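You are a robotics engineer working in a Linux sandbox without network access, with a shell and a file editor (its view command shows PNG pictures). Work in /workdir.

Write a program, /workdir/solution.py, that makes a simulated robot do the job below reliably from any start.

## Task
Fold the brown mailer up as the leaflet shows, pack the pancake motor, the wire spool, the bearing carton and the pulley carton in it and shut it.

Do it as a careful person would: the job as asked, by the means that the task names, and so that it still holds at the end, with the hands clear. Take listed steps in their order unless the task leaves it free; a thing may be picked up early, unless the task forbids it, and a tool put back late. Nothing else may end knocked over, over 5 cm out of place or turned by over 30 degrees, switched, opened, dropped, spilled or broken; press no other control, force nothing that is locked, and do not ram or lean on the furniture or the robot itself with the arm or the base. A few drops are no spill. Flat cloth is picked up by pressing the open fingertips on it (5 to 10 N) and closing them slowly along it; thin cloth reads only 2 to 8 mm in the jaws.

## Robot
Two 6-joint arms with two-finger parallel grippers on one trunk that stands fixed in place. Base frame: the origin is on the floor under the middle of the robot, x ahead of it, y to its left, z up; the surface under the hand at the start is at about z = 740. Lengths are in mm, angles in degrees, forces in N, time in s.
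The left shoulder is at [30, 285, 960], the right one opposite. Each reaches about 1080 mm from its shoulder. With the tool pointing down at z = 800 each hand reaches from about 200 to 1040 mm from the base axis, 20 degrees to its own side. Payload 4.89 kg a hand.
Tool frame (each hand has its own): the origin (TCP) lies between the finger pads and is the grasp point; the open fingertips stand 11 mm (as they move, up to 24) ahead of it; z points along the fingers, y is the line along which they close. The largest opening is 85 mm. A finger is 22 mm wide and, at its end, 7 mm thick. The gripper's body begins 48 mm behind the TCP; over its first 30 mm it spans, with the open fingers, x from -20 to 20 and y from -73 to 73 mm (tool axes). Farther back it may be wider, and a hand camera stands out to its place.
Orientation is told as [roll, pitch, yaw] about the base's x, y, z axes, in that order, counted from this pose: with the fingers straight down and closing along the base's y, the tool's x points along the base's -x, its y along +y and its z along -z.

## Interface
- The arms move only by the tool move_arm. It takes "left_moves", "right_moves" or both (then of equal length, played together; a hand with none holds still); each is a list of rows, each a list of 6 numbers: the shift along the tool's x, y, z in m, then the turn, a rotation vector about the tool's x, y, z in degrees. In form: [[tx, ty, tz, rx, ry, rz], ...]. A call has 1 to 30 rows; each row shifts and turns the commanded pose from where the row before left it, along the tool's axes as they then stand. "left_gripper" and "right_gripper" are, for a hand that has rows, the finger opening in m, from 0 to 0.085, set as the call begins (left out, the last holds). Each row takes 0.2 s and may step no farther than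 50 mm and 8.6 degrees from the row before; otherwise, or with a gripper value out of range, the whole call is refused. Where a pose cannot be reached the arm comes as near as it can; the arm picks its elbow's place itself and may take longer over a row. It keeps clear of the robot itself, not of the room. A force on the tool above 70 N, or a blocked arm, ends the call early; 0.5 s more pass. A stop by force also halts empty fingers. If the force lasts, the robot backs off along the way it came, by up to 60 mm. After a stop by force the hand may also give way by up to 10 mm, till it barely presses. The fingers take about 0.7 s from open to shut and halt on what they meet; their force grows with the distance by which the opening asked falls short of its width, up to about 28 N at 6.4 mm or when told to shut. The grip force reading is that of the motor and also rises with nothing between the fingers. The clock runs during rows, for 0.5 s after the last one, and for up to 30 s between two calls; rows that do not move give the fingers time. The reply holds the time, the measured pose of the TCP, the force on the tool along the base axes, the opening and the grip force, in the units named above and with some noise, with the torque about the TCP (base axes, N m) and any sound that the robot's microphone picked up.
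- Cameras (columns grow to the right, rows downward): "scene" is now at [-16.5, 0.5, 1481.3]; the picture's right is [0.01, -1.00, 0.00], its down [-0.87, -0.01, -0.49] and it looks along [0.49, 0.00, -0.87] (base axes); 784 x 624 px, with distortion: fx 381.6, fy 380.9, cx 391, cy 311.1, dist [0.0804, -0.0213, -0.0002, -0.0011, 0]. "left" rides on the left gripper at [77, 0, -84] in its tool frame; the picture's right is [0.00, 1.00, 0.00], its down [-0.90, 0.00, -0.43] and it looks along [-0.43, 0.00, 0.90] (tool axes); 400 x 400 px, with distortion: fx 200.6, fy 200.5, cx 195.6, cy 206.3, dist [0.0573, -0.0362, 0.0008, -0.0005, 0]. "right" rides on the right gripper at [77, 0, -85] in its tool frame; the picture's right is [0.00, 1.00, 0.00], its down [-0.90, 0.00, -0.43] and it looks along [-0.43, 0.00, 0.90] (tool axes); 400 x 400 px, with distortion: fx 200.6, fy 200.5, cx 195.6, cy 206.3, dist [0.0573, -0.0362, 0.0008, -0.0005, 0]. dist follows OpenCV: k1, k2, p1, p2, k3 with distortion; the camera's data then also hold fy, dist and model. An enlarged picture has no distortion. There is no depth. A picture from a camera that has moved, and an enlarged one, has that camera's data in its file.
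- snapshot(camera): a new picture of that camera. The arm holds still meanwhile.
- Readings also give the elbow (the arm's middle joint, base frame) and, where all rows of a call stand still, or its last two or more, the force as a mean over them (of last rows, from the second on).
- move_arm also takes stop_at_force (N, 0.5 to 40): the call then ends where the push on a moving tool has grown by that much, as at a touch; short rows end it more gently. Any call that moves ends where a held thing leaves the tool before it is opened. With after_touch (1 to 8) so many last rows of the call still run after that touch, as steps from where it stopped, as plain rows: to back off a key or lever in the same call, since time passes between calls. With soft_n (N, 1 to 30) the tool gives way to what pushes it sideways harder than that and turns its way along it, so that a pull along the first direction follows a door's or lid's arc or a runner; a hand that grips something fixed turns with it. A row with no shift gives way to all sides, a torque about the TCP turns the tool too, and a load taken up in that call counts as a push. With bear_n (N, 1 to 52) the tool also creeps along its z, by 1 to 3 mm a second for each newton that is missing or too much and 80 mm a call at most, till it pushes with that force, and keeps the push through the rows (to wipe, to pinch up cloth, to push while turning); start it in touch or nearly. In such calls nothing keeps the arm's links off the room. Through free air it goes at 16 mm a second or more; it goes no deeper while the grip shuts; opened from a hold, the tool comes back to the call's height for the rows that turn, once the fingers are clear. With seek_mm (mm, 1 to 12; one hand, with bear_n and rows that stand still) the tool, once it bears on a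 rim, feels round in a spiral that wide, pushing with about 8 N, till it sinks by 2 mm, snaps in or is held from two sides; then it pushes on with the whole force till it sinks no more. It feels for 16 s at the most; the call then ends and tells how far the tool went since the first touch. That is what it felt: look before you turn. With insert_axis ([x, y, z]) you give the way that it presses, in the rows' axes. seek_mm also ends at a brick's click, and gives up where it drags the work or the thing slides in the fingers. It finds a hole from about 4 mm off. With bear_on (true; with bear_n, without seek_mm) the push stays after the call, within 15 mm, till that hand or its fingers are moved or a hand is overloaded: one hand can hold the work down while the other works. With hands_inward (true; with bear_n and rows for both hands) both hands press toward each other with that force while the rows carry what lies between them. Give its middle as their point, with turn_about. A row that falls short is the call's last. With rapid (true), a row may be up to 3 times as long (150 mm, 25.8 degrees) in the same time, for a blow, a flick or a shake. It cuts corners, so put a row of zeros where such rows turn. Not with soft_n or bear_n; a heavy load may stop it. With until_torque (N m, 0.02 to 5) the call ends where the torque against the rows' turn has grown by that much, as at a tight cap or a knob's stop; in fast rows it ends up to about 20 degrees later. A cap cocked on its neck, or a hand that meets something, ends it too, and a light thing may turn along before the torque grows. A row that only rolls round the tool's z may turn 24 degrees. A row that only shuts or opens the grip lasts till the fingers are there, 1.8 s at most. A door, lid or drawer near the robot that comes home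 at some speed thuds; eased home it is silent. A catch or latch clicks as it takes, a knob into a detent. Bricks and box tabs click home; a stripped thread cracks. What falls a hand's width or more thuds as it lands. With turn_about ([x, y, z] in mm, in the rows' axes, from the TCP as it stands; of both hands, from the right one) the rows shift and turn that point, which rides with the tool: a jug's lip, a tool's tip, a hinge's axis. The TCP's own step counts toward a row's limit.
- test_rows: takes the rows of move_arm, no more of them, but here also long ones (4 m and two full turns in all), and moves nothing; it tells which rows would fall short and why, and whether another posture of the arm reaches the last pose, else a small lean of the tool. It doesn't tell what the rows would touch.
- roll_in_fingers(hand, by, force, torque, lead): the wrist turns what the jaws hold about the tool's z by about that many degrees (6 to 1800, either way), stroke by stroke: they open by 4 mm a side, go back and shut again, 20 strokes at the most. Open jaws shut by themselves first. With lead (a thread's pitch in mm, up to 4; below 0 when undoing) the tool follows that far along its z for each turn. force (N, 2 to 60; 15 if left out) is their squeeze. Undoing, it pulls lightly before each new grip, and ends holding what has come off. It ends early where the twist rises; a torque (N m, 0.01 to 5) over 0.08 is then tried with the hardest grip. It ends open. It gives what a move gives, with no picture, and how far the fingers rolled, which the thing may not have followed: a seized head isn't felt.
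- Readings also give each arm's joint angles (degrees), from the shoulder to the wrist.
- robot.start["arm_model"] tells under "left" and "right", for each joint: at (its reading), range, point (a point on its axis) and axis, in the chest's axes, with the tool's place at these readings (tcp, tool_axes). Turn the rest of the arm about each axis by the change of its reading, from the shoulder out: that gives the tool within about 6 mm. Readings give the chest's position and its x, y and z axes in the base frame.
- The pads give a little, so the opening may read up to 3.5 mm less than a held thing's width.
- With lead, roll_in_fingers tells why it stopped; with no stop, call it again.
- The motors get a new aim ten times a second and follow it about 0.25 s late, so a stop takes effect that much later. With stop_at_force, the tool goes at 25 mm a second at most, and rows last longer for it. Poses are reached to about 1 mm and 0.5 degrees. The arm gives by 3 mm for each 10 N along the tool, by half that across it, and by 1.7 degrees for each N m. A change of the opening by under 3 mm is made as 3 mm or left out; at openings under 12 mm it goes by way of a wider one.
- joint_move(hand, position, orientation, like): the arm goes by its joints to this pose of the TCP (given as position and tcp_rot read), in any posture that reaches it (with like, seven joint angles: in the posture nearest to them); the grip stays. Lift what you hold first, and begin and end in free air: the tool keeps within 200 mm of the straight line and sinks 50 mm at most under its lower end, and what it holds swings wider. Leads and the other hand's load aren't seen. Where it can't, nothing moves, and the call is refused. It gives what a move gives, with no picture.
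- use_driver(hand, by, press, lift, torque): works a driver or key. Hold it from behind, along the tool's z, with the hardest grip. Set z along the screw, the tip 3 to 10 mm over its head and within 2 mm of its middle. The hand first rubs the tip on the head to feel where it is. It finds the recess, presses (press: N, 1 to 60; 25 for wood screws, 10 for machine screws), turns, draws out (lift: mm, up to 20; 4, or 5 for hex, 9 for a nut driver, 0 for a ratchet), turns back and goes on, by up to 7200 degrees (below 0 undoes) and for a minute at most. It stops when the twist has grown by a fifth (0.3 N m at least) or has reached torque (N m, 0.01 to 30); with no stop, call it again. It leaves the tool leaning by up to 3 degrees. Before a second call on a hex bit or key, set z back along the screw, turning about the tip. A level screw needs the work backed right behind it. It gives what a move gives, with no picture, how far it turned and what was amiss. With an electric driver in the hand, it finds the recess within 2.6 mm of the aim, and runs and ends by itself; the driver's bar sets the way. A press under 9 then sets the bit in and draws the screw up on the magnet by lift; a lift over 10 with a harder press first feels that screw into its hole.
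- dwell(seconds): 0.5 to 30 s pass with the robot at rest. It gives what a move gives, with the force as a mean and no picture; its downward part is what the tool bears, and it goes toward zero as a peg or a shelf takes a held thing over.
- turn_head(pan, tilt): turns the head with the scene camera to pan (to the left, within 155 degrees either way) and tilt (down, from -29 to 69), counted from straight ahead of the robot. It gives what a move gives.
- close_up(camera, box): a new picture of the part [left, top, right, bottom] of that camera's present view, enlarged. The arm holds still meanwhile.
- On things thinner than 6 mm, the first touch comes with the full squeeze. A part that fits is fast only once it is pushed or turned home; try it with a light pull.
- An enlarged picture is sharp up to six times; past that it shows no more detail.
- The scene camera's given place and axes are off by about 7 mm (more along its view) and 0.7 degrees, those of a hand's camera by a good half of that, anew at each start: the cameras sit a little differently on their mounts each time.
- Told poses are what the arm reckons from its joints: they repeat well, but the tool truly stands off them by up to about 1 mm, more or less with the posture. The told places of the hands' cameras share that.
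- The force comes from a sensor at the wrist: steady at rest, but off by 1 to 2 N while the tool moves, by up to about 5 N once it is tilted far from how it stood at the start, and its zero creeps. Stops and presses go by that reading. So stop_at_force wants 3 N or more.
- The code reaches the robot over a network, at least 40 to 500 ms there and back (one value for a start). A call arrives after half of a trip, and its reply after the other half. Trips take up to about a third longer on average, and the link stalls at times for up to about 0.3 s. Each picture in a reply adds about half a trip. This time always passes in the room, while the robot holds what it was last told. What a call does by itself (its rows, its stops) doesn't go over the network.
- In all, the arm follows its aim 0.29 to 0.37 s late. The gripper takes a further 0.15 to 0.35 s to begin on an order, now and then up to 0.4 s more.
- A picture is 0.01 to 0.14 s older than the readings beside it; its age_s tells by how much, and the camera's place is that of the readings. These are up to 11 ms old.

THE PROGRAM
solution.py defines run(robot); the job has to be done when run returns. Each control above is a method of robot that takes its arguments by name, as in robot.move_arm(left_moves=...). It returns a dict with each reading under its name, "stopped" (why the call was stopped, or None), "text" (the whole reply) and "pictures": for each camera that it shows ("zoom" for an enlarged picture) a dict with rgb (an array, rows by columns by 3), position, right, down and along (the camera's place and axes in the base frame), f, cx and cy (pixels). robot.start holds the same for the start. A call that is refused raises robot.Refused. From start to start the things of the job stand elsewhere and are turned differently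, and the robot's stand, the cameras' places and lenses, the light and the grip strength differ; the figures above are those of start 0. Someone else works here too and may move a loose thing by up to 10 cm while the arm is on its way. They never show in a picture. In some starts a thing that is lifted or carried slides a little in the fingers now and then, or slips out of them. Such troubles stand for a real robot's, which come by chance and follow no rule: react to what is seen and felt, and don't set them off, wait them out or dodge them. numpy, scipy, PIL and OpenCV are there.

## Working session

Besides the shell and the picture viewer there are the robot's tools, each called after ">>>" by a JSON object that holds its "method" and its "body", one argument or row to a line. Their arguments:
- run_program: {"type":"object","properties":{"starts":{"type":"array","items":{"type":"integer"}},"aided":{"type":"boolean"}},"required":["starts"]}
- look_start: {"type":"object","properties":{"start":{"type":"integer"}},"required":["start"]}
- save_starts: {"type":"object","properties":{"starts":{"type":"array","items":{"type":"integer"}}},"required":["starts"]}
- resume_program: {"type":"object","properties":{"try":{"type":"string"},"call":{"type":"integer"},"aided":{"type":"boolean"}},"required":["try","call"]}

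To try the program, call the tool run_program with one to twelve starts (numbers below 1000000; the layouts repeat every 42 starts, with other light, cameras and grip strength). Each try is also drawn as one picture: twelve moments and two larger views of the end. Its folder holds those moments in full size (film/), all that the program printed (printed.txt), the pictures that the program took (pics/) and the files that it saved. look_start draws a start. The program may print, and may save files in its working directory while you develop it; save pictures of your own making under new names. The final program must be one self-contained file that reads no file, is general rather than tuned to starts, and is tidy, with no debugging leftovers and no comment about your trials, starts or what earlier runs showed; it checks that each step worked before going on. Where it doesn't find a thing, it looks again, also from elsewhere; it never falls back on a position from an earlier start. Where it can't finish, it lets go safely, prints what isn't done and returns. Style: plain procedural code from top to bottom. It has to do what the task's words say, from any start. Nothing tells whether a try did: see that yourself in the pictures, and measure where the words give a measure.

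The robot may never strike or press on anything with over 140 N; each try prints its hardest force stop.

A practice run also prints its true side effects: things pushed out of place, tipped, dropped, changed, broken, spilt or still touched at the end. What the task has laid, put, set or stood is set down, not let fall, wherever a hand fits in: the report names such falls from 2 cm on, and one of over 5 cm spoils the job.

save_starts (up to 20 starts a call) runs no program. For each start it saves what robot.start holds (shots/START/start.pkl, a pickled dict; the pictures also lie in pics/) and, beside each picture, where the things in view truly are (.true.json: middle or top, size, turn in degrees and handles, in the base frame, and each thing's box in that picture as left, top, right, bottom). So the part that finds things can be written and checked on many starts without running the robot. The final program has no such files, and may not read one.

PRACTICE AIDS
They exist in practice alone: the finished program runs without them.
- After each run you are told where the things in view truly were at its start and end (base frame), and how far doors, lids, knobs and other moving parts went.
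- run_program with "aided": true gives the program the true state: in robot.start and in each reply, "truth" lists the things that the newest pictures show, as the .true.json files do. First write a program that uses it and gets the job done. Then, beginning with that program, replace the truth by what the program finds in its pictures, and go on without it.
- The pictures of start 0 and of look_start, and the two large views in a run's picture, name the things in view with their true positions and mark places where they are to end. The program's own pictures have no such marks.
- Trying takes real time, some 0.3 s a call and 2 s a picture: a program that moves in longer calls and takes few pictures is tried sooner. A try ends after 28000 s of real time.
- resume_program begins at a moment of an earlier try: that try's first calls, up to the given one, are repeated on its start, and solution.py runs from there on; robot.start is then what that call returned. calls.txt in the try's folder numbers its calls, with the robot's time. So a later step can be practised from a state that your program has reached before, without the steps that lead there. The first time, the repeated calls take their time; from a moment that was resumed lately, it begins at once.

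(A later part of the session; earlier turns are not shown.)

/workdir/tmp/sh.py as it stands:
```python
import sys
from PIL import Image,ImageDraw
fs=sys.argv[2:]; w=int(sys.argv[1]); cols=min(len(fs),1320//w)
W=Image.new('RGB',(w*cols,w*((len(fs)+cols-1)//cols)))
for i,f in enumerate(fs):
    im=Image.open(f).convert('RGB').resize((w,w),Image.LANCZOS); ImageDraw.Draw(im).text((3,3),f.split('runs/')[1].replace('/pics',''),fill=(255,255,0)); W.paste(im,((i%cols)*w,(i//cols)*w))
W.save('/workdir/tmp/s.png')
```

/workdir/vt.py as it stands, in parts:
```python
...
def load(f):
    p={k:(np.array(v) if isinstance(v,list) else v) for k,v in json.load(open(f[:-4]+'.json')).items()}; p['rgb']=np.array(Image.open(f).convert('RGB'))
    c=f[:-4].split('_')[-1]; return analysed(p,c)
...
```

```bash
cd /workdir && cat m2.py
```

```text
# ---------------------------------------------------------------- folding

def hold(hand, point, cam, lean, newton=38, above=(0, 0, 100), top=3):
    """Press the mailer down with the shut fingers, after a last look at it."""
    def touch():
        return at((*point, top + bulge((0, 0, -1), cam, lean)), cam, lean)

    go({hand: moved(touch(), above)}, {hand: 0})
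    if above[2] >= 70:
        look(hand)
    go({hand: [moved(touch(), above), moved(touch(), (0, 0, 6))]})
    idle = force(hand)
    c, s = cs(lean[1])
    give = -vec(*(cs(lean[0]) * s * c * .13), .3 * c * c + .17 * s * s)  # the arm's, per newton
    S['holder'] = hand, point
    go({hand: moved(touch(), give * newton)}, step=5)
    for _ in range(2):
        lacking = newton - (force(hand) - idle)[2]
        if lacking > 5:
            shift(hand, give * lacking, step=5)
    require(newton - 15 < (force(hand) - idle)[2] < newton + 20, 'the hand did not come down on the mailer')


def meet_edge(hand, finger, length, out, newton):
    """Set a finger on the table beside a flat flap and press its pad against the edge.

    Gives the force reading in free air and the distance from the crease at which the pad presses as asked.
    """
    go({hand: [finger(0, length + 8, behind=-70), finger(0, length + 8, behind=-5)]})
    idle = force(hand)
    go({hand: finger(0, length + 6, behind=2.8)}, step=3)
    depth = 2.8 - np.clip(((force(hand) - idle)[2] - 2) / 3.2, -.7, 2)
    radius, lacking = length, 6
    for _ in range(6):
        radius -= np.clip(lacking / 2.8, -2.5, 2.5)
        go({hand: finger(0, radius, behind=depth)}, step=3)
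        lacking = newton - (force(hand) - idle)[:2] @ cs(out)
        if abs(lacking) < 2:
            break
    require(lacking < 5, 'the finger missed the edge of the flap')
    return idle, radius


def lift(hand, crease, out, length, cam):
    """Raise a flat flap by rubbing a pad up its edge, then hook the fingertip under it.

    Gives the function that places this fingertip by the flap's angle and the distance from its crease.
    """
    def finger(angle, radius, behind=2, lower=0):
        return at(arc(crease, out, angle, radius, behind) - (0, 0, lower), cam, (out, 4.5), pad(cam, out, 60))

    go({hand: finger(0, length + 8, -90)}, {hand: 60})
    look(hand)
    idle, radius = meet_edge(hand, finger, length, out, 12.5)
    for angle in (10, 20, 30, 40):
        go({hand: [finger(angle - 5, radius), finger(angle, radius)]}, step=5)
        push = (force(hand) - idle) @ vec(*(cs(out) * cs(angle)[0]), cs(angle)[1])
        if push < 2:
            break
        radius += np.clip((push - 12.5) / 3.5, -2, 2)
    require(angle == 40, 'the pad slipped off the edge of the flap')
    go({hand: [finger(angle, length + 6), finger(angle / 2, length + 10), finger(0, length + 8, 0)]}, step=20)
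    go({hand: [finger(a, length - 3, 1.5, 9) for a in (12, 24, 36, 48, 60)] + [finger(70, length - 3, 1.5, 15)]}, step=9)
    return finger


def pinch(hand):
    go({}, {hand: 0}, wait=3)
    require(1.5 < gap(hand) < 8, 'the fingers missed the card')


def front_in_reach(margin):
    """Whether a finger gets in front of the front flap, with this margin to the robot's chest."""
    x, y = at((50, -134, 0), 0)[:2]
    return x > 210 + margin and y < 200 - margin


def slide_blank():
    """If the front flap lies too near the robot, slide the blank with open fingers astride each wing."""
    def astride(hand, w, frame=None):
        return at((125 * SIDE[hand], 170, w), -90 + 90 * SIDE[hand], spot=(0, 0, tip(80)), frame=frame)

    if front_in_reach(10):
        return
    go({hand: astride(hand, 110) for hand in HANDS}, dict.fromkeys(HANDS, 80))
    look(R)
    go({hand: [astride(hand, 110), astride(hand, 7)] for hand in HANDS})
    idle = {hand: force(hand) for hand in HANDS}
    go({hand: astride(hand, -1.5) for hand in HANDS}, step=3)
    depth = {hand: -1.5 + np.clip(((force(hand) - idle[hand])[2] - 6) / 3.2, -1.5, 2) for hand in HANDS}
    frames = [(*FLAT[:2], yaw) for yaw in np.linspace(S['box']['yaw'], FLAT[2], 7)]
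    go({hand: [astride(hand, depth[hand], frame) for frame in [box_frame(), *frames]] for hand in HANDS}, step=12)
    note_frame(FLAT)
    go({hand: moved(S['cmd'][hand], (0, 0, 110)) for hand in HANDS})
    look(R)
    require(front_in_reach(0), 'the blank did not follow the fingers')


def fold_front():
    def pusher(angle):
        upright = arc((50, -56.5), -90, angle, 58, 1.5) - (0, 0, 12)
        return at(upright if angle <= 90 else arc((50, -56.5), -90, angle, 46, 1.5), 0, (0, 6), flank(0, 90))

    S['doubts'] = {'front': (0, 100)}
    park(R)
    hold(L, (-25, 20), -180, (110, 25))
    if S['box']['front'] < 25:
        finger = lift(R, (35, -56.5), -90, 58, 0)
        go({R: [finger(45, 58, 1.5, 9), finger(20, 68, 1.5), finger(20, 68, 1.5, -50)]}, step=30)
    go({R: [moved(pusher(28), (0, -14, 50)), moved(pusher(28), (0, -14, 0))]}, {R: 0})
    go({R: [pusher(angle) for angle in np.linspace(28, 174, 13)]}, step=14)
    dwell(6)
    go({R: [pusher(angle) for angle in (150, 125, 100, 80)] + [moved(pusher(80), (0, -5, 60))]})
    shift(L, (0, 0, 100))
    S['holder'] = None
    park(L)
    expect({'front': 91}, 4)
    expect({'left front ear': -44, 'right front ear': -44}, 10)
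    go({R: at((35, -56.5, 130), 0)}, {R: 40})
    verify(R, 80, 'the front wall did not stay up')


def carry(goal):
    """Slide the mailer by its front wall to a place on the table."""
    S['doubts'] = {}
    if S['holder']:
        let_go()
    go({R: at((35, -56.5, 130), 0)}, {R: 40})
    look(R)
    go({R: [at((35, -56.5, 90), 0), at((35, -56.5, 28), 0)]})
    pinch(R)
    shift(R, (0, 0, 2))
    go({R: [at((35, -56.5, w), 0, frame=goal) for w in (30, 28)]}, step=20)
    note_frame(goal)
    go({}, {R: 40}, wait=2)
    go({R: at((35, -56.5, 130), 0)})
    look(R)
    require(np.all(np.abs(np.subtract(box_frame(), goal)) < (15, 15, 7)), 'the mailer slid from the fingers')


def raise_lid():
    """Take the tuck flap and pull the lid and the back wall up by it."""
    def by_tuck(angle):
        return at(arc((-15, 56.5), 90, angle, 167.5 - 4.5 * min(1, angle / 25)) + (0, 0, 20), -180)

    hold(R, (30, 135), 0, (-50, 27))
    lift(L, (-15, 224), 90, 52, -180)
    go({L: at((-15, 224, 21.5), -180)}, {L: 0}, step=6, wait=2)
    pinch(L)
    shift(R, (0, 0, 50))
    go({R: at((10, 20, 80), -60, (-75, 20))})
    hold(R, (10, -16), -90, (-75, 18), above=(0, 0, 40))
    go({L: [by_tuck(angle) for angle in np.linspace(8, 89, 8)]}, step=15)
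    dwell(4)
    held = gap(L) > 1.5
    go({L: [by_tuck(70), by_tuck(50)]}, step=25)
    go({}, {L: 60}, wait=2)
    shift(L, (0, 0, 45))
    require(held, 'the tuck flap slid from the fingers')


def fold_back():
    """Push the back wall far over from behind; the holding hand bends the lid back on the way."""
    def behind(v, w, lean):
        return at((-5, v, w), -180, (90, lean), flank(-180, -90))

    def pusher(angle):
        return behind(*arc((0, 56.5), 90, angle, 49, 1.5)[1:], 48)

    S['doubts'] = {'back': (0, 100)}
    if S['box']['back'] < 50:
        raise_lid()
    else:
        hold(R, (10, -16), -90, (-75, 18))
    go({L: [behind(215, 195, 10), behind(205, 130, 30), behind(150, 55, 48), behind(112, 28, 48)]}, {L: 0})
    go({L: [pusher(angle) for angle in range(38, 147, 12)]}, step=12)
    go({L: [pusher(angle) for angle in (156, 166, 177)]}, step=5)
    dwell(6)
    go({L: [pusher(angle) for angle in (150, 125, 100, 75)] + [behind(150, 60, 45), behind(200, 100, 40)]}, step=25)
    go({R: [moved(S['cmd'][R], by) for by in ((3, -8, 40), (40, -20, 90))] + [at((120, -30, 150), -60, (-30, 10))]}, step=25)
    S['holder'] = None
    go({L: at((-140, 190, 220), -150, (120, 25)), R: at((60, -70, 150), 0)}, {R: 40})
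    expect({'back': 92}, 4)
    expect({'lid': -39, 'tuck': 9}, 6)
    expect({'left back ear': -42, 'right back ear': -42}, 10)
    verify(R, 84, 'the back wall did not stay up')


def hold_base(hand, other):
    """Unless this hand does so already, let it hold the base down in the box while the other goes to a pose."""
    su = SIDE[hand]
    if S['holder'] == (hand, (45 * su, 0)):
        return
    if S['holder']:
        shift(S['holder'][0], (0, 0, 120))
    go({OTHER[hand]: other, hand: at((55 * su, 0, 130), -90 + 90 * su, (90 - 90 * su, 10))})
    hold(hand, (45 * su, 0), -90 + 90 * su, (90 - 90 * su, 14), above=(0, 0, 120))


def sweep_ear(hand, sv):
    su = SIDE[hand]

    def finger(angle, back=0, raised=False):
        c, s = cs(angle)
        along, inward = vec(su * c, -sv * s, 0), vec(-su * s, -sv * c, 0)
        lean_u = su * np.interp(angle, (-60, 20), (54, 45) if sv > 0 else (36, 30))
        lean_v = sv * np.interp(angle, (-50, 10, 150), (-6, 2, -16))
        lean = np.degrees(np.arctan2(lean_v, lean_u)), np.hypot(lean_u, lean_v)
        height = np.interp(angle, (0, 80, 155), (14, 23, 13)) if raised else 13
        crease = vec(su * np.interp(angle, (-62, -10), (108, 90)), sv * 57.5, height)
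        return at(crease + 38 * along - (1.5 + bulge(inward, -90, lean)) * inward, -90, lean, (0, 0, 24 + back))

    go({hand: [moved(finger(-62, back), (0, 16 if sv > 0 else -12, 0)) for back in (75, 0)] + [finger(-62)]}, {hand: 0})
    go({hand: [finger(angle, raised=True) for angle in np.linspace(-50, 155, 15)]}, step=14)
    dwell(5)
    go({hand: [finger(angle) for angle in (130, 105, 80, 65)] + [finger(65, 110)]}, step=25)


def fold_ears(hand):
    su = SIDE[hand]
    S['doubts'] = {hand + ' back ear': (-48, 88), hand + ' front ear': (-48, 88)}
    hold_base(OTHER[hand], at((220 * su, 105, 120), -100, (90 - 90 * su, 45)))
    sweep_ear(hand, 1)
    sweep_ear(hand, -1)
    expect(dict.fromkeys(S['doubts'], 88))
    go({hand: at((190 * su, 0, 120), -90)}, {hand: 50})
    verify(hand, 60, 'an ear did not stay in')


def side_pad(hand, point, lean, opening=50):
    """The pose with the outer finger's pad at a point (distance from the middle, ..., height) beside the box."""
    su = SIDE[hand]
    return at((su * point[0], 0, point[-1]), -90, (90 - 90 * su, lean), pad(-90, 90 - 90 * su, opening))


def raise_side(hand):
    """Lift a side flap's end, scoop the flap upright and start the crease at the top of its wall."""
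    su, length = SIDE[hand], 120.2

    def flap(angle, radius, lean=4.5, behind=2):
        return side_pad(hand, arc((93.3, 0), 0, angle, radius, behind), lean)

    def end(angle, more=0):
        return side_pad(hand, arc((155, 0), 0, angle, radius - 61.7 + more, 2), 4.5 + angle / 3)

    def top(angle, distance, lean):
        return side_pad(hand, arc((93.3, 0), 0, angle, distance, 1.5) + (0, 0, 58), lean)

    S['doubts'], S['clicks'] = {hand + ' outer': (0, 80)}, 0
    hold_base(OTHER[hand], at((215 * su, 0, 110), -90))
    go({hand: flap(0, length + 8, behind=-90)}, {hand: 50})
    _, radius = meet_edge(hand, flap, length, 90 - 90 * su, 9)
    go({hand: [end(angle, -angle / 30) for angle in range(7, 43, 7)]}, step=5, wait=5)
    go({hand: [end(36, 3), end(28, 10), flap(3, length + 10, 15), flap(0, length + 8, 20, -1.5)]}, step=15)
    go({hand: [flap(0, radius, 24, -2), flap(5, radius - 2, 36), flap(12, radius - 5, 48)]}, step=6)
    go({hand: [flap(20, radius - 8, 52), flap(30, radius - 16, 52)]}, step=8)
    go({hand: [flap(45, 92, 50), flap(65, 84, 45), flap(80, 82, 45), flap(93, 82, 45)]}, step=12)
    go({hand: [top(110, 25, 40), top(130, 26, 30), top(150, 27, 15), top(170, 29, 2)]}, step=7)
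    dwell(3)
    go({hand: [top(150, 28, 10), top(120, 32, 20), flap(75, 92, 30), flap(60, 100, 35),
               side_pad(hand, (175, 125), 45)]}, step=20)
    expect({hand + ' outer': 52, hand + ' top': 30, hand + ' inner': 10}, 6)
    verify(hand, 35, 'the side flap did not come up')


def roll_side(hand):
    """Roll the inner wall over the ears between the two fingers, then press its tabs into their slots."""
    su, walls = SIDE[hand], (hand + ' outer', hand + ' top', hand + ' inner')

    def fingers(u, w, lean, opening=40):
        return side_pad(hand, (u, w), lean, opening)

    S['doubts'] = {hand + ' outer': (30, 90)}
    hold_base(OTHER[hand], fingers(190, 125, 45))
    go({hand: [fingers(190, 80, 55), fingers(175, 45, 60)]}, {hand: 40})
    go({hand: [fingers(130, 45, 60), fingers(110, 45, 60), fingers(95, 45, 58)]}, step=12)
    go({hand: [fingers(94, 44, 25), fingers(94, 40, 10), fingers(94.5, 30, 0)]}, step=6)
    expect(dict(zip(walls, (89.5, 60, 90))), 15)
    go({hand: fingers(94.5, 16, 0, 27)}, {hand: 27}, step=6)
    shift(OTHER[hand], (0, 0, 8))  # lightly held, the box can centre itself between the fingers
    go({hand: fingers(94.8, 18, 0, 21)}, {hand: 21})
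    go({hand: fingers(94.8, 20, 0, 15)}, {hand: 15})
    go({hand: [fingers(94.8, 22, 0, 9), fingers(94.8, 24, 0, 9)]}, {hand: 0}, wait=2)
    require(gap(hand) < 12, 'the inner wall jammed')
    go({hand: fingers(94.8, 8, 0, 9)}, step=4)
    go({}, {hand: 30}, wait=1)
    go({hand: [at((su * 88, 0, 100), -90), at((su * 130, 0, 140), -90)]})
    verify(hand, 80, 'the tabs missed their slots')
    go({hand: at((su * 88, 0, 70), -90)}, {hand: 0}, wait=2)
    for depth in (49, 42):
        go({hand: at((su * 88, 0, depth), -90)}, step=4, wait=3)
        if S['clicks'] > 1:
            break
    go({hand: [at((su * 88, 0, 100), -90), at((su * 130, 0, 140), -90)]})
    require(S['clicks'], 'the tabs did not click in')
    expect(dict(zip(walls, (89.5, 93, 87))))


# ---------------------------------------------------------------- packing

# name: height, place in the box, camera's side there, height of the fingertips on it
ITEMS = {
    'pancake motor': (27, (0, 26), -90, 10),
    'wire spool': (18, (0, -21), -90, 6),
    'bearing carton': (18, (-47, 0), 0, 8),
    'pulley carton': (20, (47, 0), 0, 9),
}


def contours(mask):
    return cv2.findContours(mask.astype(np.uint8), cv2.RETR_EXTERNAL, cv2.CHAIN_APPROX_NONE)[0]


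def filled(contour):
    return cv2.fillPoly(np.zeros((400, 400), np.uint8), [contour], 1)


def bodies(view):
    """Masks of the things on the mat or the board in a hand camera's view; a carton's comes with its name."""
    red, blue, lit = view['red'], view['blue'], view['light'] > .25
    wire = (red > .35) & (blue > .05)
    rest = (~view['mat'] & ~view['card'] & lit | wire).astype(np.uint8)
    found = []
    for name, colour in (('bearing carton', (blue > .33) & (red < .1)), ('pulley carton', (red + blue < -.22) & (red > .1))):
        for contour in contours(cv2.dilate(colour.astype(np.uint8), np.ones((11, 11)))):  # its rim may be seen in pieces
            rim = filled(contour) & colour
            if rim.sum() > 40:
                found.append((name, filled(cv2.convexHull(cv2.findNonZero(rim)))))
                rest[cv2.dilate(found[-1][1], np.ones((3, 3))) > 0] = 0
    rest = cv2.morphologyEx(cv2.morphologyEx(rest, cv2.MORPH_CLOSE, np.ones((3, 3))), cv2.MORPH_OPEN, np.ones((5, 5)))
    for body in map(filled, contours(rest)):  # things that touch are parted at the neck between them
< truncated lines 333-343 >
...l(cv2.findNonZero(body))
        columns, rows = hull[:, 0].T
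        if hull.min() < 1 or columns.max() > 398 or np.any(rows > np.where(abs(columns - 196) < 58, 330, 228)):
            continue
        around = cv2.dilate(body, np.ones((25, 25))) > body
        if (view['mat'] | view['card'])[around].mean() < .45:
            continue
        outline = unproject(view, hull, TABLE + 28).astype(np.float32)
        least = 14 if name else 24
        if np.mean(((view['red'] > .6) & (view['blue'] > 0))[filled(hull) > 0]) > .05 and not name:
            name, least = 'wire spool', 14
        elif not name:
            square = cv2.contourArea(outline) > .87 * np.prod(cv2.minAreaRect(outline)[1])
            dark, bright = np.percentile(view['light'][body > 0], (25, 90))  # the motor's side has a black band
            name = 'pancake motor' if square or dark < .6 * bright else 'wire spool'
        away = outside(outline.mean(axis=0))
        floor = 3 if away < 0 else 9 if away > 45 and view['card'][around].mean() > .3 else 0  # box, board or mat
        middle, size, yaw = cv2.minAreaRect(unproject(view, hull, TABLE + floor + ITEMS[name][0]).astype(np.float32))
        if 26 < max(size) < 66 and min(size) > least and body.sum() > .85 * filled(hull).sum():
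            found[name] = (*middle, yaw + 90 * (size[1] > size[0])), sorted(size, reverse=True), floor
    return found


def outside(point):
    """How far a point lies outside the box's walls; below zero if within them."""
    return np.max(np.abs(local(vec(*point[:2], 0))[:2]) - (90, 56.5))


def overhead(point, heading, height=150):
    """The pose that has the right hand's camera straight above a point."""
    return vec(*(vec(*point) - 77 * cs(heading)), TABLE + height - 55, heading, 0, 0)


def find_item(name):
    """Look for a spare from several places; gives a view of it from straight above and what that shows of it."""
    for spot in ((310, -180), (360, -30), (290, -280), (440, -200), (420, 190), (250, -80)):
        high = overhead(spot, -180, 250)
        go({R: [vec(*S['cmd'][R][:2], high[2], *S['cmd'][R][3:]), high]}, {R: 85}, wait=1)
        for attempt in range(4):
            view = picture(R)
            item = spot_items(view).get(name)
            if not item:
                break
            x, y, yaw = item[0]
            if attempt and np.hypot(*(view['position'][:2] - (x, y))) < 12:
                return view, item
            heading = wrapped(yaw, -180, 90) if outside((x, y)) > 120 else -10  # near the box, keep clear of its lid
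            go({R: overhead((x, y), heading, 160)})
    raise RuntimeError(f'the {name} was not seen')


def room(view, frame, width, floor):
    """How much of the ground beside a spare is bare for the fingers, less how far a knuckle would reach over a wall."""
    def beside(distances):
        return [at((side * (width / 2 + out), across, floor + 12), 0, spot=(0, 0, 0), frame=frame)[:3]
                for side in (-1, 1) for out in distances for across in (-14, -5, 5, 14)]

    bare = cv2.morphologyEx((view['mat'] | view['card']).astype(np.uint8), cv2.MORPH_CLOSE, np.ones((5, 5)))
    over = max(-outside(knuckle) * np.sign(outside(frame)) for knuckle in beside([44]))
    return min(sample(bare, project(view, beside([7, 13, 19, 25]))).mean(), .96) - max(over, 0) / 40


def covered(view, point, frame=None):
    """Whether a view shows something other than mat or card round a point."""
    patch = [at(vec(*point) + (du, dv, 0), 0, spot=(0, 0, 0), frame=frame)[:3] for du in (-6, 0, 6) for dv in (-6, 0, 6)]
    return sample(view['mat'] | view['card'], project(view, patch)).mean() < .5


def grasp(point, cam, frame=None):
    """The pose that has the fingertips round a spare at a point."""
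    return at(point, cam, spot=(0, 0, tip(45)), frame=frame)


def lower(pose):
    """Lower the right hand gently to a pose; gives the height above it at which something stopped the hand."""
    go({R: pose}, step=12, gently=True)
    return S['cmd'][R][2] - pose[2]


def take(name, view, item):
    """Lift a spare, by the ends of its long side if there is room for the fingers; tells whether it is held so."""
    def merit(grip):
        failures = sum(abs(wrapped(grip[0][2] - tried, 0, 180)) < 25 for tried in S['blocked'])
        return room(view, *grip, floor) - failures / 2

    (x, y, yaw), size, floor = item
    height, _, _, depth = ITEMS[name]
    oblong = size[1] < .85 * size[0]
    if not oblong:
        yaw = -90 if name == 'wire spool' else wrapped(yaw, -90, 90)
    turns = (0, 90, 45, 135) if name == 'wire spool' and not oblong else (0, 90)
    frame, width = max((((x, y, wrapped(yaw + turn, -70, 180)), size[turn == 90]) for turn in turns), key=merit)
    go({R: grasp((0, 0, 68), -90, frame)}, wait=1)
    if outside(frame) > 45:  # nearer to the box, a wall may hide it from here
        view = picture(R)
        again = spot_items(view).get(name)
        stays = np.hypot(again[0][0] - x, again[0][1] - y) < 11 if again else covered(view, (0, 0, floor + height), frame)
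        require(stays, 'it is no longer where it was')
    S['blocked'].append(frame[2])
    go({}, {R: width + (17 if outside(frame) > 0 else 9)}, wait=1)
    require(lower(grasp((0, 0, floor + depth), -90, frame)) < 5, 'a finger came down on something')
    go({}, {R: .6 * width}, wait=2)
    require(.75 * width < gap(R) < width + 5, 'the fingers missed it')  # standing on its side, it looks larger
    S['load'], S['blocked'] = gap(R), []
    go({R: grasp((0, 0, depth + (72 if local(vec(*frame))[0] < 140 else 45)), -90, frame)})
    return width == size[0] or not oblong


def set_aside():
    """Set what the right hand holds down on the table beside the box."""
    pose = S['cmd'][R].copy()
    if outside(pose) < 45:
        pose[2] = TABLE + 105
    aside = vec(*at((172, -10, 0), 0)[:2], *pose[2:])
    go({R: [pose, aside]})
    lower(vec(*aside[:2], TABLE + 20, *aside[3:]))
    S['load'] = None
    go({}, {R: gap(R) + 12}, wait=2)
    shift(R, (0, 0, 70))


def pack(name):
    """Set a spare down at its place. One that has slipped into the box beyond the fingers' reach stays there."""
    height, place, cam, depth = ITEMS[name]
    S['doubts'] = {}
    go({L: at((-200, -30, 150), -180, (180, 20)), R: at((200, -20, 150), -60)}, {L: 85})
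    view, item = find_item(name)
    if outside(item[0]) < 0 and len(S['blocked']) > 1:
        print(f'The {name} stays where it fell in the box.')
        S['crowded'], S['blocked'] = True, []
        return
    if not take(name, view, item):
        set_aside()
        require(take(name, *find_item(name)), 'there is no room to take it by its ends')
    go({R: grasp((185, -10, S['cmd'][R][2] - TABLE - tip(45)), cam)})
    look(L)
    go({R: [grasp(point, cam) for point in ((160, -4, depth + 74), (*place, depth + 74), (*place, depth + 45))]})
    require(loaded(), 'it slipped from the fingers')
    require(lower(grasp((*place, depth + 2.5), cam)) < (51 - height if S['crowded'] else 9), 'it came down on something')
    S['load'] = None
    go({}, {R: gap(R) + 5.5}, wait=2)
    go({R: grasp((*place, 110), cam)}, step=25)
    if not covered(picture(R), (*place, 3 + height)):
        _, (frame, _, _) = find_item(name)
        require(np.hypot(*(local(vec(*frame))[:2] - place)) < 9, 'it does not lie at its place')


# ---------------------------------------------------------------- shutting

def on_tuck(hand, opening, bend, distance):
    """The pose that has the tuck flap between the fingers, so far from its crease."""
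    su, tilt = SIDE[hand], 90 - opening + bend
    point = on_lid(-45 * su, 109.5, 0, opening) + distance * vec(0, -cs(tilt)[1], cs(tilt)[0])
    return at(point, -90 + 90 * su, (90 - 90 * su, 22), tilt=tilt)


def hold_lid(hand):
    """Hold the open lid by its tuck flap, unless this hand does so already."""
    if S['holder'] == (hand, 'lid'):
        return
    opening, bend = 180 - S['box']['back'] - S['box']['lid'], S['box']['tuck']
    go({hand: [on_tuck(hand, opening, bend, distance) for distance in (110, 75)]}, {hand: 70})
    go({hand: on_tuck(hand, opening, bend, 14)}, step=25)
    pinch(hand)
    go({hand: on_tuck(hand, HELD, 6, 12)}, step=6)
    expect({'lid': 90 - HELD, 'tuck': 6}, 5)
    S['holder'] = hand, 'lid'


def hold_wall():
    """Hold the box by pressing on its right wall, unless the right hand does so already."""
    if S['holder'] != (R, (97.8, -15)):
        hold(R, (97.8, -15), 0, (0, 26), 28, (30, 0, 70), 54)


def fold_wing(hand):
    su, holder = SIDE[hand], OTHER[hand]
    lean = 90 - 90 * su, 68

    def finger(angle, back=0):
        c, s = cs(angle)
        along, inward = (on_lid(u, 0, n, HELD) - on_lid(0, 0, 0, HELD) for u, n in ((su * c, s), (-su * s, c)))
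        point = on_lid(su * 82, 60, 0, HELD) + 36 * along - (1.5 + bulge(inward, -90, lean, 90 - HELD)) * inward
        return at(point, -90, lean, (0, 0, 24 + back), 90 - HELD)

    S['doubts'] = {hand + ' wing': (0, 100)}
    go({holder: at((-150 * su, 90, 310), -90 - 90 * su, (90 + 90 * su, 22))})
    go({hand: at((250 * su, 90, 200), -90, (lean[0], 55))})
    hold_lid(holder)
    go({hand: [finger(-20, 90), finger(-20)]}, {hand: 0})
    go({hand: [finger(angle) for angle in np.linspace(-8, 156, 15)]}, step=12)
    dwell(6)
    go({hand: [finger(angle) for angle in (140, 115, 90, 75)] + [finger(75, 90)]}, step=25)
    expect({hand + ' wing': 96})
    verify(hand, 60, 'the wing did not stay in')
    if holder == R:
        go({}, {R: 70}, wait=2)
        go({R: [on_tuck(R, HELD, 6, 110), at((150, 100, 300), 0, (0, 22))]})
        expect({'lid': -34, 'tuck': 7}, 6)
        S['holder'] = None


def fold_tuck():
    S['doubts'] = {'tuck': (0, 90)}
    hold_lid(L)
    hold_wall()
    bending = (118, 14), (124, 30), (130, 55), (134, 80), (134, 100), (134, 116)
    go({L: [on_tuck(L, opening, bend, 14) for opening, bend in bending]}, step=12)
    dwell(5)
    held = gap(L) > 1.5
    go({L: [on_tuck(L, 130, 90, 14), on_tuck(L, 123, 64, 14)]}, step=15)
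    go({}, {L: 30}, wait=2)
    go({L: on_tuck(L, 123, 64, 85)})
    expect({'lid': -32, 'tuck': 64}, 6)
    require(held, 'the tuck flap slid from the fingers')


def lower_lid():
    def finger(opening):
        return at(on_lid(0, 92, -1.5, opening), -180, (90, np.interp(opening, (40, 120), (0, 30))), flank(-180, -90))

    S['doubts'] = {'lid': (-36, 80)}
    hold_wall()
    go({L: [at((-30, 20, 290), -180, (180, 15)), at((-20, 170, 230), -180, (120, 15)),
            at((0, 165, 150), -180, (90, 25))]}, {L: 0})
    go({L: [finger(opening) for opening in (135, 115, 100, 88, 80)]}, step=20)
    go({L: [finger(opening) for opening in (72, 64, 56)]}, step=8)
    go({L: [finger(opening) for opening in (48, 40, 30, 22)]}, step=15)
    dwell(4)
    go({L: [finger(35), finger(50), finger(65), moved(finger(65), (0, 15, 50))]}, step=25)
    expect({'lid': 35}, 6)
    verify(L, 15, 'the lid did not stay down')


def tuck_in():
    """With one fingertip on the lid and one on the tuck flap, steer the flap in behind the front wall; press it home."""
    def astride(opening, bend, back=0):
        tilt = 90 - opening + bend
        c, s = cs(tilt)
        point = on_lid(0, 109.5, 0, opening) + 30 * vec(0, -s, c) + 1.5 * vec(0, c, s)
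        return at(point, -180, spot=pad(-180, -90, 52, back), tilt=np.degrees(np.arcsin(30 * cs(bend)[1] / 52)) - opening)

    S['doubts'] = {'lid': (20, 92), 'tuck': (50, 90)}
    hold_wall()
    go({L: astride(55, 60, 45)}, {L: 52}, wait=1)
    go({L: [astride(*angles) for angles in ((55, 60), (46, 62), (40, 70), (38, 85), (36, 100), (35, 118), (32, 120),
                                            (26, 118), (20, 114), (15, 108))]}, step=7)
    go({L: [at((0, v, w), -180, spot=pad(-180, 90, 52)) for v, w in ((-12, 74), (-20, 66), (-22, 58))]}, step=5)
    go({L: at((0, -40, 95), -180)})
    go({}, {L: 0}, wait=2)
    go({L: at((0, -40, 54), -180)}, step=5)
    dwell(6)
    go({L: at((-20, -60, 150), -180)}, {L: 60})
    expect({'lid': 90, 'tuck': 88}, 2)
    verify(L, 80, 'the lid did not stay shut')


# ---------------------------------------------------------------- the job

STEPS = [
    ('find the mailer', find_mailer),
    ('bring the mailer within reach', slide_blank),
    ('fold the front wall up', fold_front),
    ('make room behind the mailer', carry, NEAR),
    ('fold the back wall up', fold_back),
    ('make room in front of the mailer', carry, FAR),
    ('fold the left ears in', fold_ears, L),
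    ('fold the right ears in', fold_ears, R),
    ('raise the right side wall', raise_side, R),
    ('roll the right side wall in', roll_side, R),
    ('raise the left side wall', raise_side, L),
    ('roll the left side wall in', roll_side, L),
    ('bring the box within reach', carry, MIDDLE),
    *[('pack the ' + name, pack, name) for name in ITEMS],
    ('fold the left wing in', fold_wing, L),
    ('fold the right wing in', fold_wing, R),
    ('fold the tuck flap', fold_tuck),
    ('lower the lid', lower_lid),
    ('tuck the lid in', tuck_in),
]


def begin(robot):
    S.update(robot=robot, reply=robot.start, holder=None, load=None, blocked=[], crowded=False, clicks=0, doubts={}, tint={},
             fix={camera: np.zeros(6) for camera in ('scene', *HANDS)},
             box=dict.fromkeys(PANELS, 0), spread={'x': 10, 'y': 10, 'yaw': 4})
    note_frame(WORK_AREA)
    S['cmd'] = {hand: measured(hand, -180) for hand in HANDS}


def let_go():
    """Set down what is carried, draw the hands back along their fingers, the holding one last, and park them."""
    if loaded():
        set_aside()
    for hand in (R, L) if S['holder'] and S['holder'][0] == L else (L, R):
        if 1.5 < gap(hand) < 50:
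            go({}, {hand: gap(hand) + 12}, wait=2)
        if S['cmd'][hand][2] < PARK[hand][2] + 60:
            go({hand: S['cmd'][hand] - vec(*attitude(S['cmd'][hand])[:, 2], 0, 0, 0) * 90}, step=25)
    S['holder'] = S['load'] = None
    park(L, R)


def survey():
    """After a mishap, see from above how the mailer now stands."""
    go({R: at((60, -70, 250), -90)}, {R: 85})
    look(R, S['doubts'])
    park(R)


def attempt(what, action, *arguments):
    try:
        action(*arguments)
        return True
    except (RuntimeError, S['robot'].Refused) as trouble:
        print(f'Trying to {what}: {trouble}.')
        return False


def run(robot):
    begin(robot)
    for number, step in enumerate(STEPS):
        for tries_left in reversed(range(TRIES)):
            if attempt(*step):
                break
            attempt('let go', let_go) or attempt('let go', let_go)
            if not tries_left:
                print('Not done: ' + '; '.join(what for what, *_ in STEPS[number:]) + '.')
                return
            if number:
                attempt('see how the mailer stands', survey)
    attempt('let go', let_go) or attempt('let go', let_go)
    print('The mailer is folded, packed and shut.')
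```

```bash
cd /workdir && python3 - <<'E'
import json
d=json.load(open('shots/37/pics/000_scene.true.json'))
for t in d['things']: print(t)
E
ls runs 2>/dev/null | tail -5; ls
```

```text
{'name': 'brown mailer', 'centre': [338.0, 129.0, 741.0], 'size': [186.0, 113.0, 3.0], 'yaw': -125.0, 'tilt': 0, 'foot_top_z': [740.0, 743.0], 'box': [312, 287, 389, 352]}
{'name': 'pancake motor', 'centre': [395.0, -135.0, 764.0], 'size': [42.0, 42.0, 30.0], 'yaw': -90.0, 'tilt': 0, 'foot_top_z': [749.0, 779.0], 'box': [435, 291, 452, 307]}
{'name': 'brown mailer inside', 'top': [341.0, 126.0, 743.0], 'size': [142.0, 86.0], 'yaw': -125.0}
{'name': 'wire spool', 'centre': [395.0, -211.0, 758.0], 'size': [44.0, 44.0, 18.0], 'yaw': -90.0, 'tilt': 0, 'foot_top_z': [749.0, 767.0], 'box': [462, 292, 479, 308]}
{'name': 'bearing carton', 'centre': [311.0, -135.0, 758.0], 'size': [46.0, 30.0, 18.0], 'yaw': -90.0, 'tilt': 0, 'foot_top_z': [749.0, 767.0], 'box': [435, 320, 455, 333]}
{'name': 'pulley carton', 'centre': [311.0, -211.0, 759.0], 'size': [42.0, 28.0, 20.0], 'yaw': -90.0, 'tilt': 0, 'foot_top_z': [749.0, 769.0], 'box': [464, 320, 483, 333]}
{'name': 'mailer leaflet', 'centre': [764.0, 144.0, 873.0], 'size': [420.0, 193.0, 265.0], 'yaw': -96.0, 'tilt': 0, 'foot_top_z': [740.0, 1005.0], 'box': [274, 109, 426, 235]}
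{'name': 'brown mailer left lid wing', 'centre': [537.0, 115.0, 741.0], 'handles': [[558.0, 124.0, 741.0]], 'moves': 'turns', 'axis': [0.82, -0.58, 0.0], 'pivot': [523.0, 99.0, 741.0], 'now': 0.0, 'shut_open': [90.0, 0.0], 'box': [351, 250, 375, 276]}
{'name': 'brown mailer left back ear', 'centre': [473.0, 174.0, 741.0], 'handles': [[481.0, 192.0, 741.0]], 'moves': 'turns', 'axis': [0.82, -0.58, 0.0], 'pivot': [460.0, 152.0, 741.0], 'now': 0.0, 'shut_open': [90.0, 0.0], 'box': [328, 270, 352, 287]}
{'name': 'brown mailer lid', 'centre': [477.0, 31.0, 741.0], 'moves': 'turns', 'axis': [-0.58, -0.82, 0.0], 'pivot': [432.0, 63.0, 741.0], 'now': -0.0, 'shut_open': [90.0, 0.0], 'box': [354, 254, 419, 304]}
{'name': 'brown mailer back wall', 'centre': [408.0, 79.0, 741.0], 'moves': 'turns', 'axis': [-0.58, -0.82, 0.0], 'pivot': [384.0, 96.0, 741.0], 'now': -0.0, 'shut_open': [90.0, 0.0], 'box': [339, 275, 400, 320]}
{'name': 'brown mailer tuck flap', 'centre': [542.0, -15.0, 741.0], 'handles': [[557.0, -25.0, 741.0]], 'moves': 'turns', 'axis': [-0.58, -0.82, 0.0], 'pivot': [521.0, -1.0, 741.0], 'now': -0.0, 'shut_open': [90.0, 0.0], 'box': [378, 246, 424, 278]}
{'name': 'brown mailer left outer wall', 'centre': [409.0, 229.0, 741.0], 'moves': 'turns', 'axis': [0.82, -0.58, 0.0], 'pivot': [392.0, 205.0, 741.0], 'now': -0.0, 'shut_open': [90.0, 0.0], 'box': [297, 277, 339, 314]}
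{'name': 'brown mailer left wall top', 'centre': [427.0, 255.0, 741.0], 'moves': 'turns', 'axis': [0.82, -0.58, 0.0], 'pivot': [425.0, 252.0, 741.0], 'now': 0.0, 'shut_open': [90.0, 0.0], 'box': [297, 277, 323, 303]}
{'name': 'brown mailer left inner wall', 'centre': [446.0, 281.0, 741.0], 'handles': [[458.0, 298.0, 741.0]], 'moves': 'turns', 'axis': [0.82, -0.58, 0.0], 'pivot': [429.0, 258.0, 741.0], 'now': 0.0, 'shut_open': [90.0, 0.0], 'box': [284, 269, 322, 302]}
{'name': 'brown mailer right lid wing', 'centre': [418.0, -54.0, 741.0], 'handles': [[416.0, -77.0, 741.0]], 'moves': 'turns', 'axis': [-0.82, 0.58, 0.0], 'pivot': [428.0, -35.0, 741.0], 'now': 0.0, 'shut_open': [90.0, 0.0], 'box': [399, 280, 428, 306]}
056_start37
056_start38
056_start39
056_start40
056_start41
c1.py
dev.py
e1.py
e2.py
e3.py
e4.py
e5.py
f1.py
f2.py
fin.sh
g1.py
g2.py
h1.py
h2.py
inj.py
inj2.py
lib.py
m1.py
m2.py
mk.py
mk.sh
mock.py
pics
runs
sheet.py
shots
solution.py
start0
t1.py
tmp
u.py
v.py
vt.py
x1.py
```

```bash
cd /workdir && cat > tmp/near.py <<'E'
import json, numpy as np
def rz(a):
    c,s=np.cos(np.radians(a)),np.sin(np.radians(a)); return np.array([[c,-s],[s,c]])
for n in range(42):
    d=json.load(open(f'shots/{n}/pics/000_scene.true.json'))['things']
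    T={t['name']:t for t in d}
    m=T['brown mailer']; c=np.array(m['centre'][:2]); yaw=m['yaw']
    R=rz(yaw)
    fx,fy=c+R@[50,-134]
    need=not (fx>220 and fy<190)
    items=[T[k] for k in ('pancake motor','wire spool','bearing carton','pulley carton') if k in T]
    bc=np.mean([t['centre'][:2] for t in items],axis=0)
    bl=(bc-c)@R
    others=[k for k in T if 'mailer' not in k and k not in ('pancake motor','wire spool','bearing carton','pulley carton')]
    print(n, 'SLIDE' if need else '     ', c, yaw, 'board',bc.round(), 'local',bl.round(), [t['yaw'] for t in items][:1], others, len(items))
E
python3 tmp/near.py
```

```text
0       [360. 152.] -83.0 board [ 363. -164.] local [315. -36.] [-97.0] [] 4
1       [363. 155.] -115.0 board [ 359. -182.] local [307. 139.] [-91.0] ['spares board'] 4
2 SLIDE [334. 206.] -108.0 board [ 347. -194.] local [376. 136.] [-64.0] [] 4
3       [377. 165.] -108.0 board [ 360. -174.] local [328.  88.] [-70.0] [] 4
4       [359. 172.] -78.0 board [ 397. -190.] local [362. -38.] [-97.0] [] 4
5 SLIDE [308. 211.] -94.0 board [ 398. -199.] local [403. 119.] [-109.0] ['spares board'] 4
6 SLIDE [306. 207.] -87.0 board [ 362. -159.] local [368.  37.] [-94.0] ['spares board'] 4
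7       [385. 189.] -75.0 board [ 361. -178.] local [ 349. -118.] [-125.0] [] 4
8 SLIDE [366. 163.] -123.0 board [ 352. -200.] local [312. 187.] [-64.0] [] 4
9 SLIDE [306. 135.] -101.0 board [ 396. -171.] local [283. 147.] [-80.0] ['spares board'] 4
10 SLIDE [320. 206.] -77.0 board [ 384. -178.] local [389. -25.] [-91.0] ['spares board'] 4
11 SLIDE [300. 125.] -75.0 board [ 358. -175.] local [305. -21.] [-72.0] ['spares board'] 4
12       [330. 216.] -65.0 board [ 355. -175.] local [ 365. -142.] [-68.0] [] 4
13 SLIDE [296. 191.] -87.0 board [ 347. -180.] local [373.  32.] [-89.0] ['spares board'] 4
14 SLIDE [296. 108.] -98.0 board [ 374. -202.] local [297. 120.] [-77.0] ['teal t-shirt', 'spares board'] 4
15 SLIDE [334. 154.] -77.0 board [ 384. -171.] local [328. -25.] [-82.0] ['spares board'] 4
16 SLIDE [319. 134.] -84.0 board [ 375. -174.] local [312.  23.] [-80.0] [] 4
17       [382. 129.] -121.0 board [ 387. -201.] local [280. 174.] [-56.0] ['spares board'] 4
18 SLIDE [299. 180.] -90.0 board [ 381. -182.] local [362.  82.] [-89.0] ['spares board'] 4
19 SLIDE [360. 179.] -113.0 board [ 362. -193.] local [342. 147.] [-78.0] [] 4
20 SLIDE [307. 159.] -75.0 board [ 351. -200.] local [358. -50.] [-125.0] ['spares board'] 4
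21       [343. 215.] -58.0 board [ 357. -207.] local [ 365. -212.] [-96.0] [] 4
22 SLIDE [329. 150.] -110.0 board [ 370. -172.] local [289. 149.] [-109.0] [] 4
23 SLIDE [343.  76.] -120.0 board [ 369. -208.] local [233. 164.] [-102.0] [] 4
24       [357. 148.] -85.0 board [ 359. -210.] local [357. -29.] [-94.0] ['spares board'] 4
25       [374. 139.] -112.0 board [ 362. -192.] local [311. 113.] [-93.0] ['spares board'] 4
26       [384.  98.] -117.0 board [ 354. -196.] local [275. 107.] [-56.0] [] 4
27       [367. 217.] -59.0 board [ 357. -186.] local [ 340. -216.] [-105.0] [] 4
28 SLIDE [339. 201.] -95.0 board [ 374. -184.] local [381.  68.] [-98.0] ['spares board'] 4
29 SLIDE [312. 167.] -103.0 board [ 374. -160.] local [305. 134.] [-62.0] ['spares board'] 4
30       [368. 131.] -58.0 board [ 362. -180.] local [ 261. -171.] [-89.0] [] 4
31       [363. 158.] -54.0 board [ 382. -166.] local [ 273. -175.] [-76.0] ['spares board'] 4
32       [338. 156.] -73.0 board [ 388. -201.] local [356. -57.] [-70.0] ['spares board'] 4
33       [394. 180.] -78.0 board [ 380. -198.] local [366. -93.] [-77.0] ['spares board'] 4
34       [369. 214.] -67.0 board [ 364. -180.] local [ 361. -159.] [-89.0] [] 4
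35 SLIDE [298. 176.] -100.0 board [ 351. -180.] local [341. 114.] [-93.0] ['spares board'] 4
36       [397. 163.] -112.0 board [ 365. -202.] local [350. 107.] [-83.0] ['spares board'] 4
37 SLIDE [338. 129.] -125.0 board [ 353. -173.] local [239. 186.] [-90.0] [] 4
38       [367. 214.] -89.0 board [ 377. -206.] local [421.   3.] [-87.0] [] 4
39 SLIDE [341. 181.] -119.0 board [ 366. -168.] local [293. 192.] [-91.0] [] 4
40       [392. 162.] -53.0 board [ 365. -199.] local [ 272. -238.] [-84.0] [] 4
41 SLIDE [334. 195.] -86.0 board [ 354. -202.] local [397.  -8.] [-53.0] [] 4
```

```bash
cd /workdir && ls runs/056_start37 runs/056_start37/pics | head -80; sed -n 1,40p runs/056_start37/calls.txt | cut -c1-200
```

```text
runs/056_start37:
calls.txt
film
film.png
pics
printed.txt
solution.py

runs/056_start37/pics:
000_left.json
000_left.png
000_right.json
000_right.png
000_scene.json
000_scene.png
001_scene.json
001_scene.png
004_left.json
004_left.png
006_left.json
006_left.png
009_left.json
009_left.png
014_right.json
014_right.png
016_right.json
016_right.png
019_right.json
019_right.png
021_right.json
021_right.png
028_right.json
028_right.png
033_left.json
033_left.png
040_right.json
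040_right.png
067_right.json
067_right.png
070_right.json
070_right.png
078_right.json
078_right.png
081_right.json
081_right.png
088_left.json
088_left.png
129_right.json
129_right.png
131_right.json
131_right.png
139_right.json
139_right.png
143_right.json
143_right.png
160_left.json
160_left.png
164_left.json
164_left.png
180_right.json
180_right.png
194_right.json
194_right.png
208_right.json
208_right.png
215_right.json
215_right.png
235_left.json
235_left.png
248_left.json
248_left.png
258_right.json
258_right.png
265_right.json
265_right.png
268_right.json
268_right.png
270_right.json
270_right.png
273_right.json
1 0.2 s snapshot
2 5.8 s move_arm
3 6.2 s snapshot
4 9.8 s move_arm
5 10.2 s snapshot
6 13.7 s move_arm
7 14.2 s snapshot
8 15.8 s move_arm
9 18.1 s move_arm
10 21.9 s move_arm
11 22.3 s snapshot
12 25.9 s move_arm
13 26.3 s snapshot
14 29.9 s move_arm
15 30.4 s snapshot
16 33.5 s move_arm
17 34.0 s snapshot
18 36.0 s move_arm
19 37.7 s move_arm
20 44.6 s move_arm
21 46.8 s move_arm
22 47.2 s snapshot
23 48.9 s move_arm
24 51.4 s move_arm
25 53.8 s move_arm
26 54.4 s snapshot
27 56.4 s move_arm
28 58.2 s move_arm
29 59.4 s move_arm
30 62.0 s move_arm
31 62.4 s snapshot
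32 64.2 s move_arm
33 65.9 s move_arm
34 67.5 s move_arm
35 68.7 s move_arm
36 70.0 s move_arm
37 71.6 s move_arm
38 73.0 s move_arm
39 74.4 s move_arm
40 75.8 s move_arm
```

```bash
cd /workdir && ls runs | grep -E "start(23|17|39|8|9|22)$" ; python3 tmp/sh.py 1600 runs/056_start37/pics/021_right.png runs/056_start37/pics/028_right.png runs/045_start23/pics/021_right.png runs/045_start23/pics/028_right.png
```

```text
030_start17
030_start8
031_start8
040_start17
040_start9
041_start17
042_start9
045_start22
045_start23
056_start39Traceback (most recent call last):
  File "/workdir/tmp/sh.py", line 4, in <module>
    W=Image.new('RGB',(w*cols,w*((len(fs)+cols-1)//cols)))
                                 ~~~~~~~~~~~~~~~~^^~~~~
ZeroDivisionError: integer division or modulo by zero
```

View /workdir/tmp/s.png

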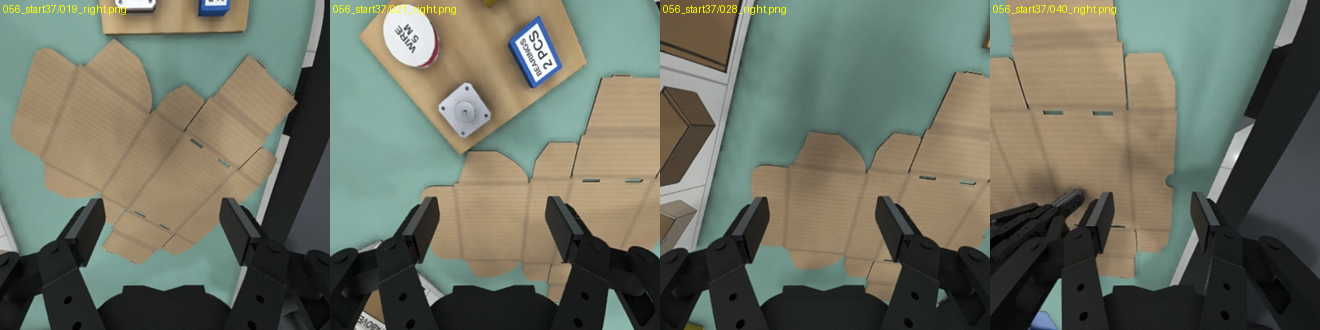

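```bash
cd /workdir && cat tmp/sh.py; ls runs/045_start23/pics | head -30; python3 tmp/sh.py 640 runs/056_start37/pics/021_right.png runs/045_start23/pics/021_right.png
```

```text
import sys
from PIL import Image,ImageDraw
fs=sys.argv[2:]; w=int(sys.argv[1]); cols=min(len(fs),1320//w)
W=Image.new('RGB',(w*cols,w*((len(fs)+cols-1)//cols)))
for i,f in enumerate(fs):
    im=Image.open(f).convert('RGB').resize((w,w),Image.LANCZOS); ImageDraw.Draw(im).text((3,3),f.split('runs/')[1].replace('/pics',''),fill=(255,255,0)); W.paste(im,((i%cols)*w,(i//cols)*w))
W.save('/workdir/tmp/s.png')
000_left.json
000_left.png
000_right.json
000_right.png
000_scene.json
000_scene.png
001_scene.json
001_scene.png
004_left.json
004_left.png
006_left.json
006_left.png
009_left.json
009_left.png
014_right.json
014_right.png
016_right.json
016_right.png
019_right.json
019_right.png
021_right.json
021_right.png
028_right.json
028_right.png
033_left.json
033_left.png
039_right.json
039_right.png
065_right.json
065_right.png
```

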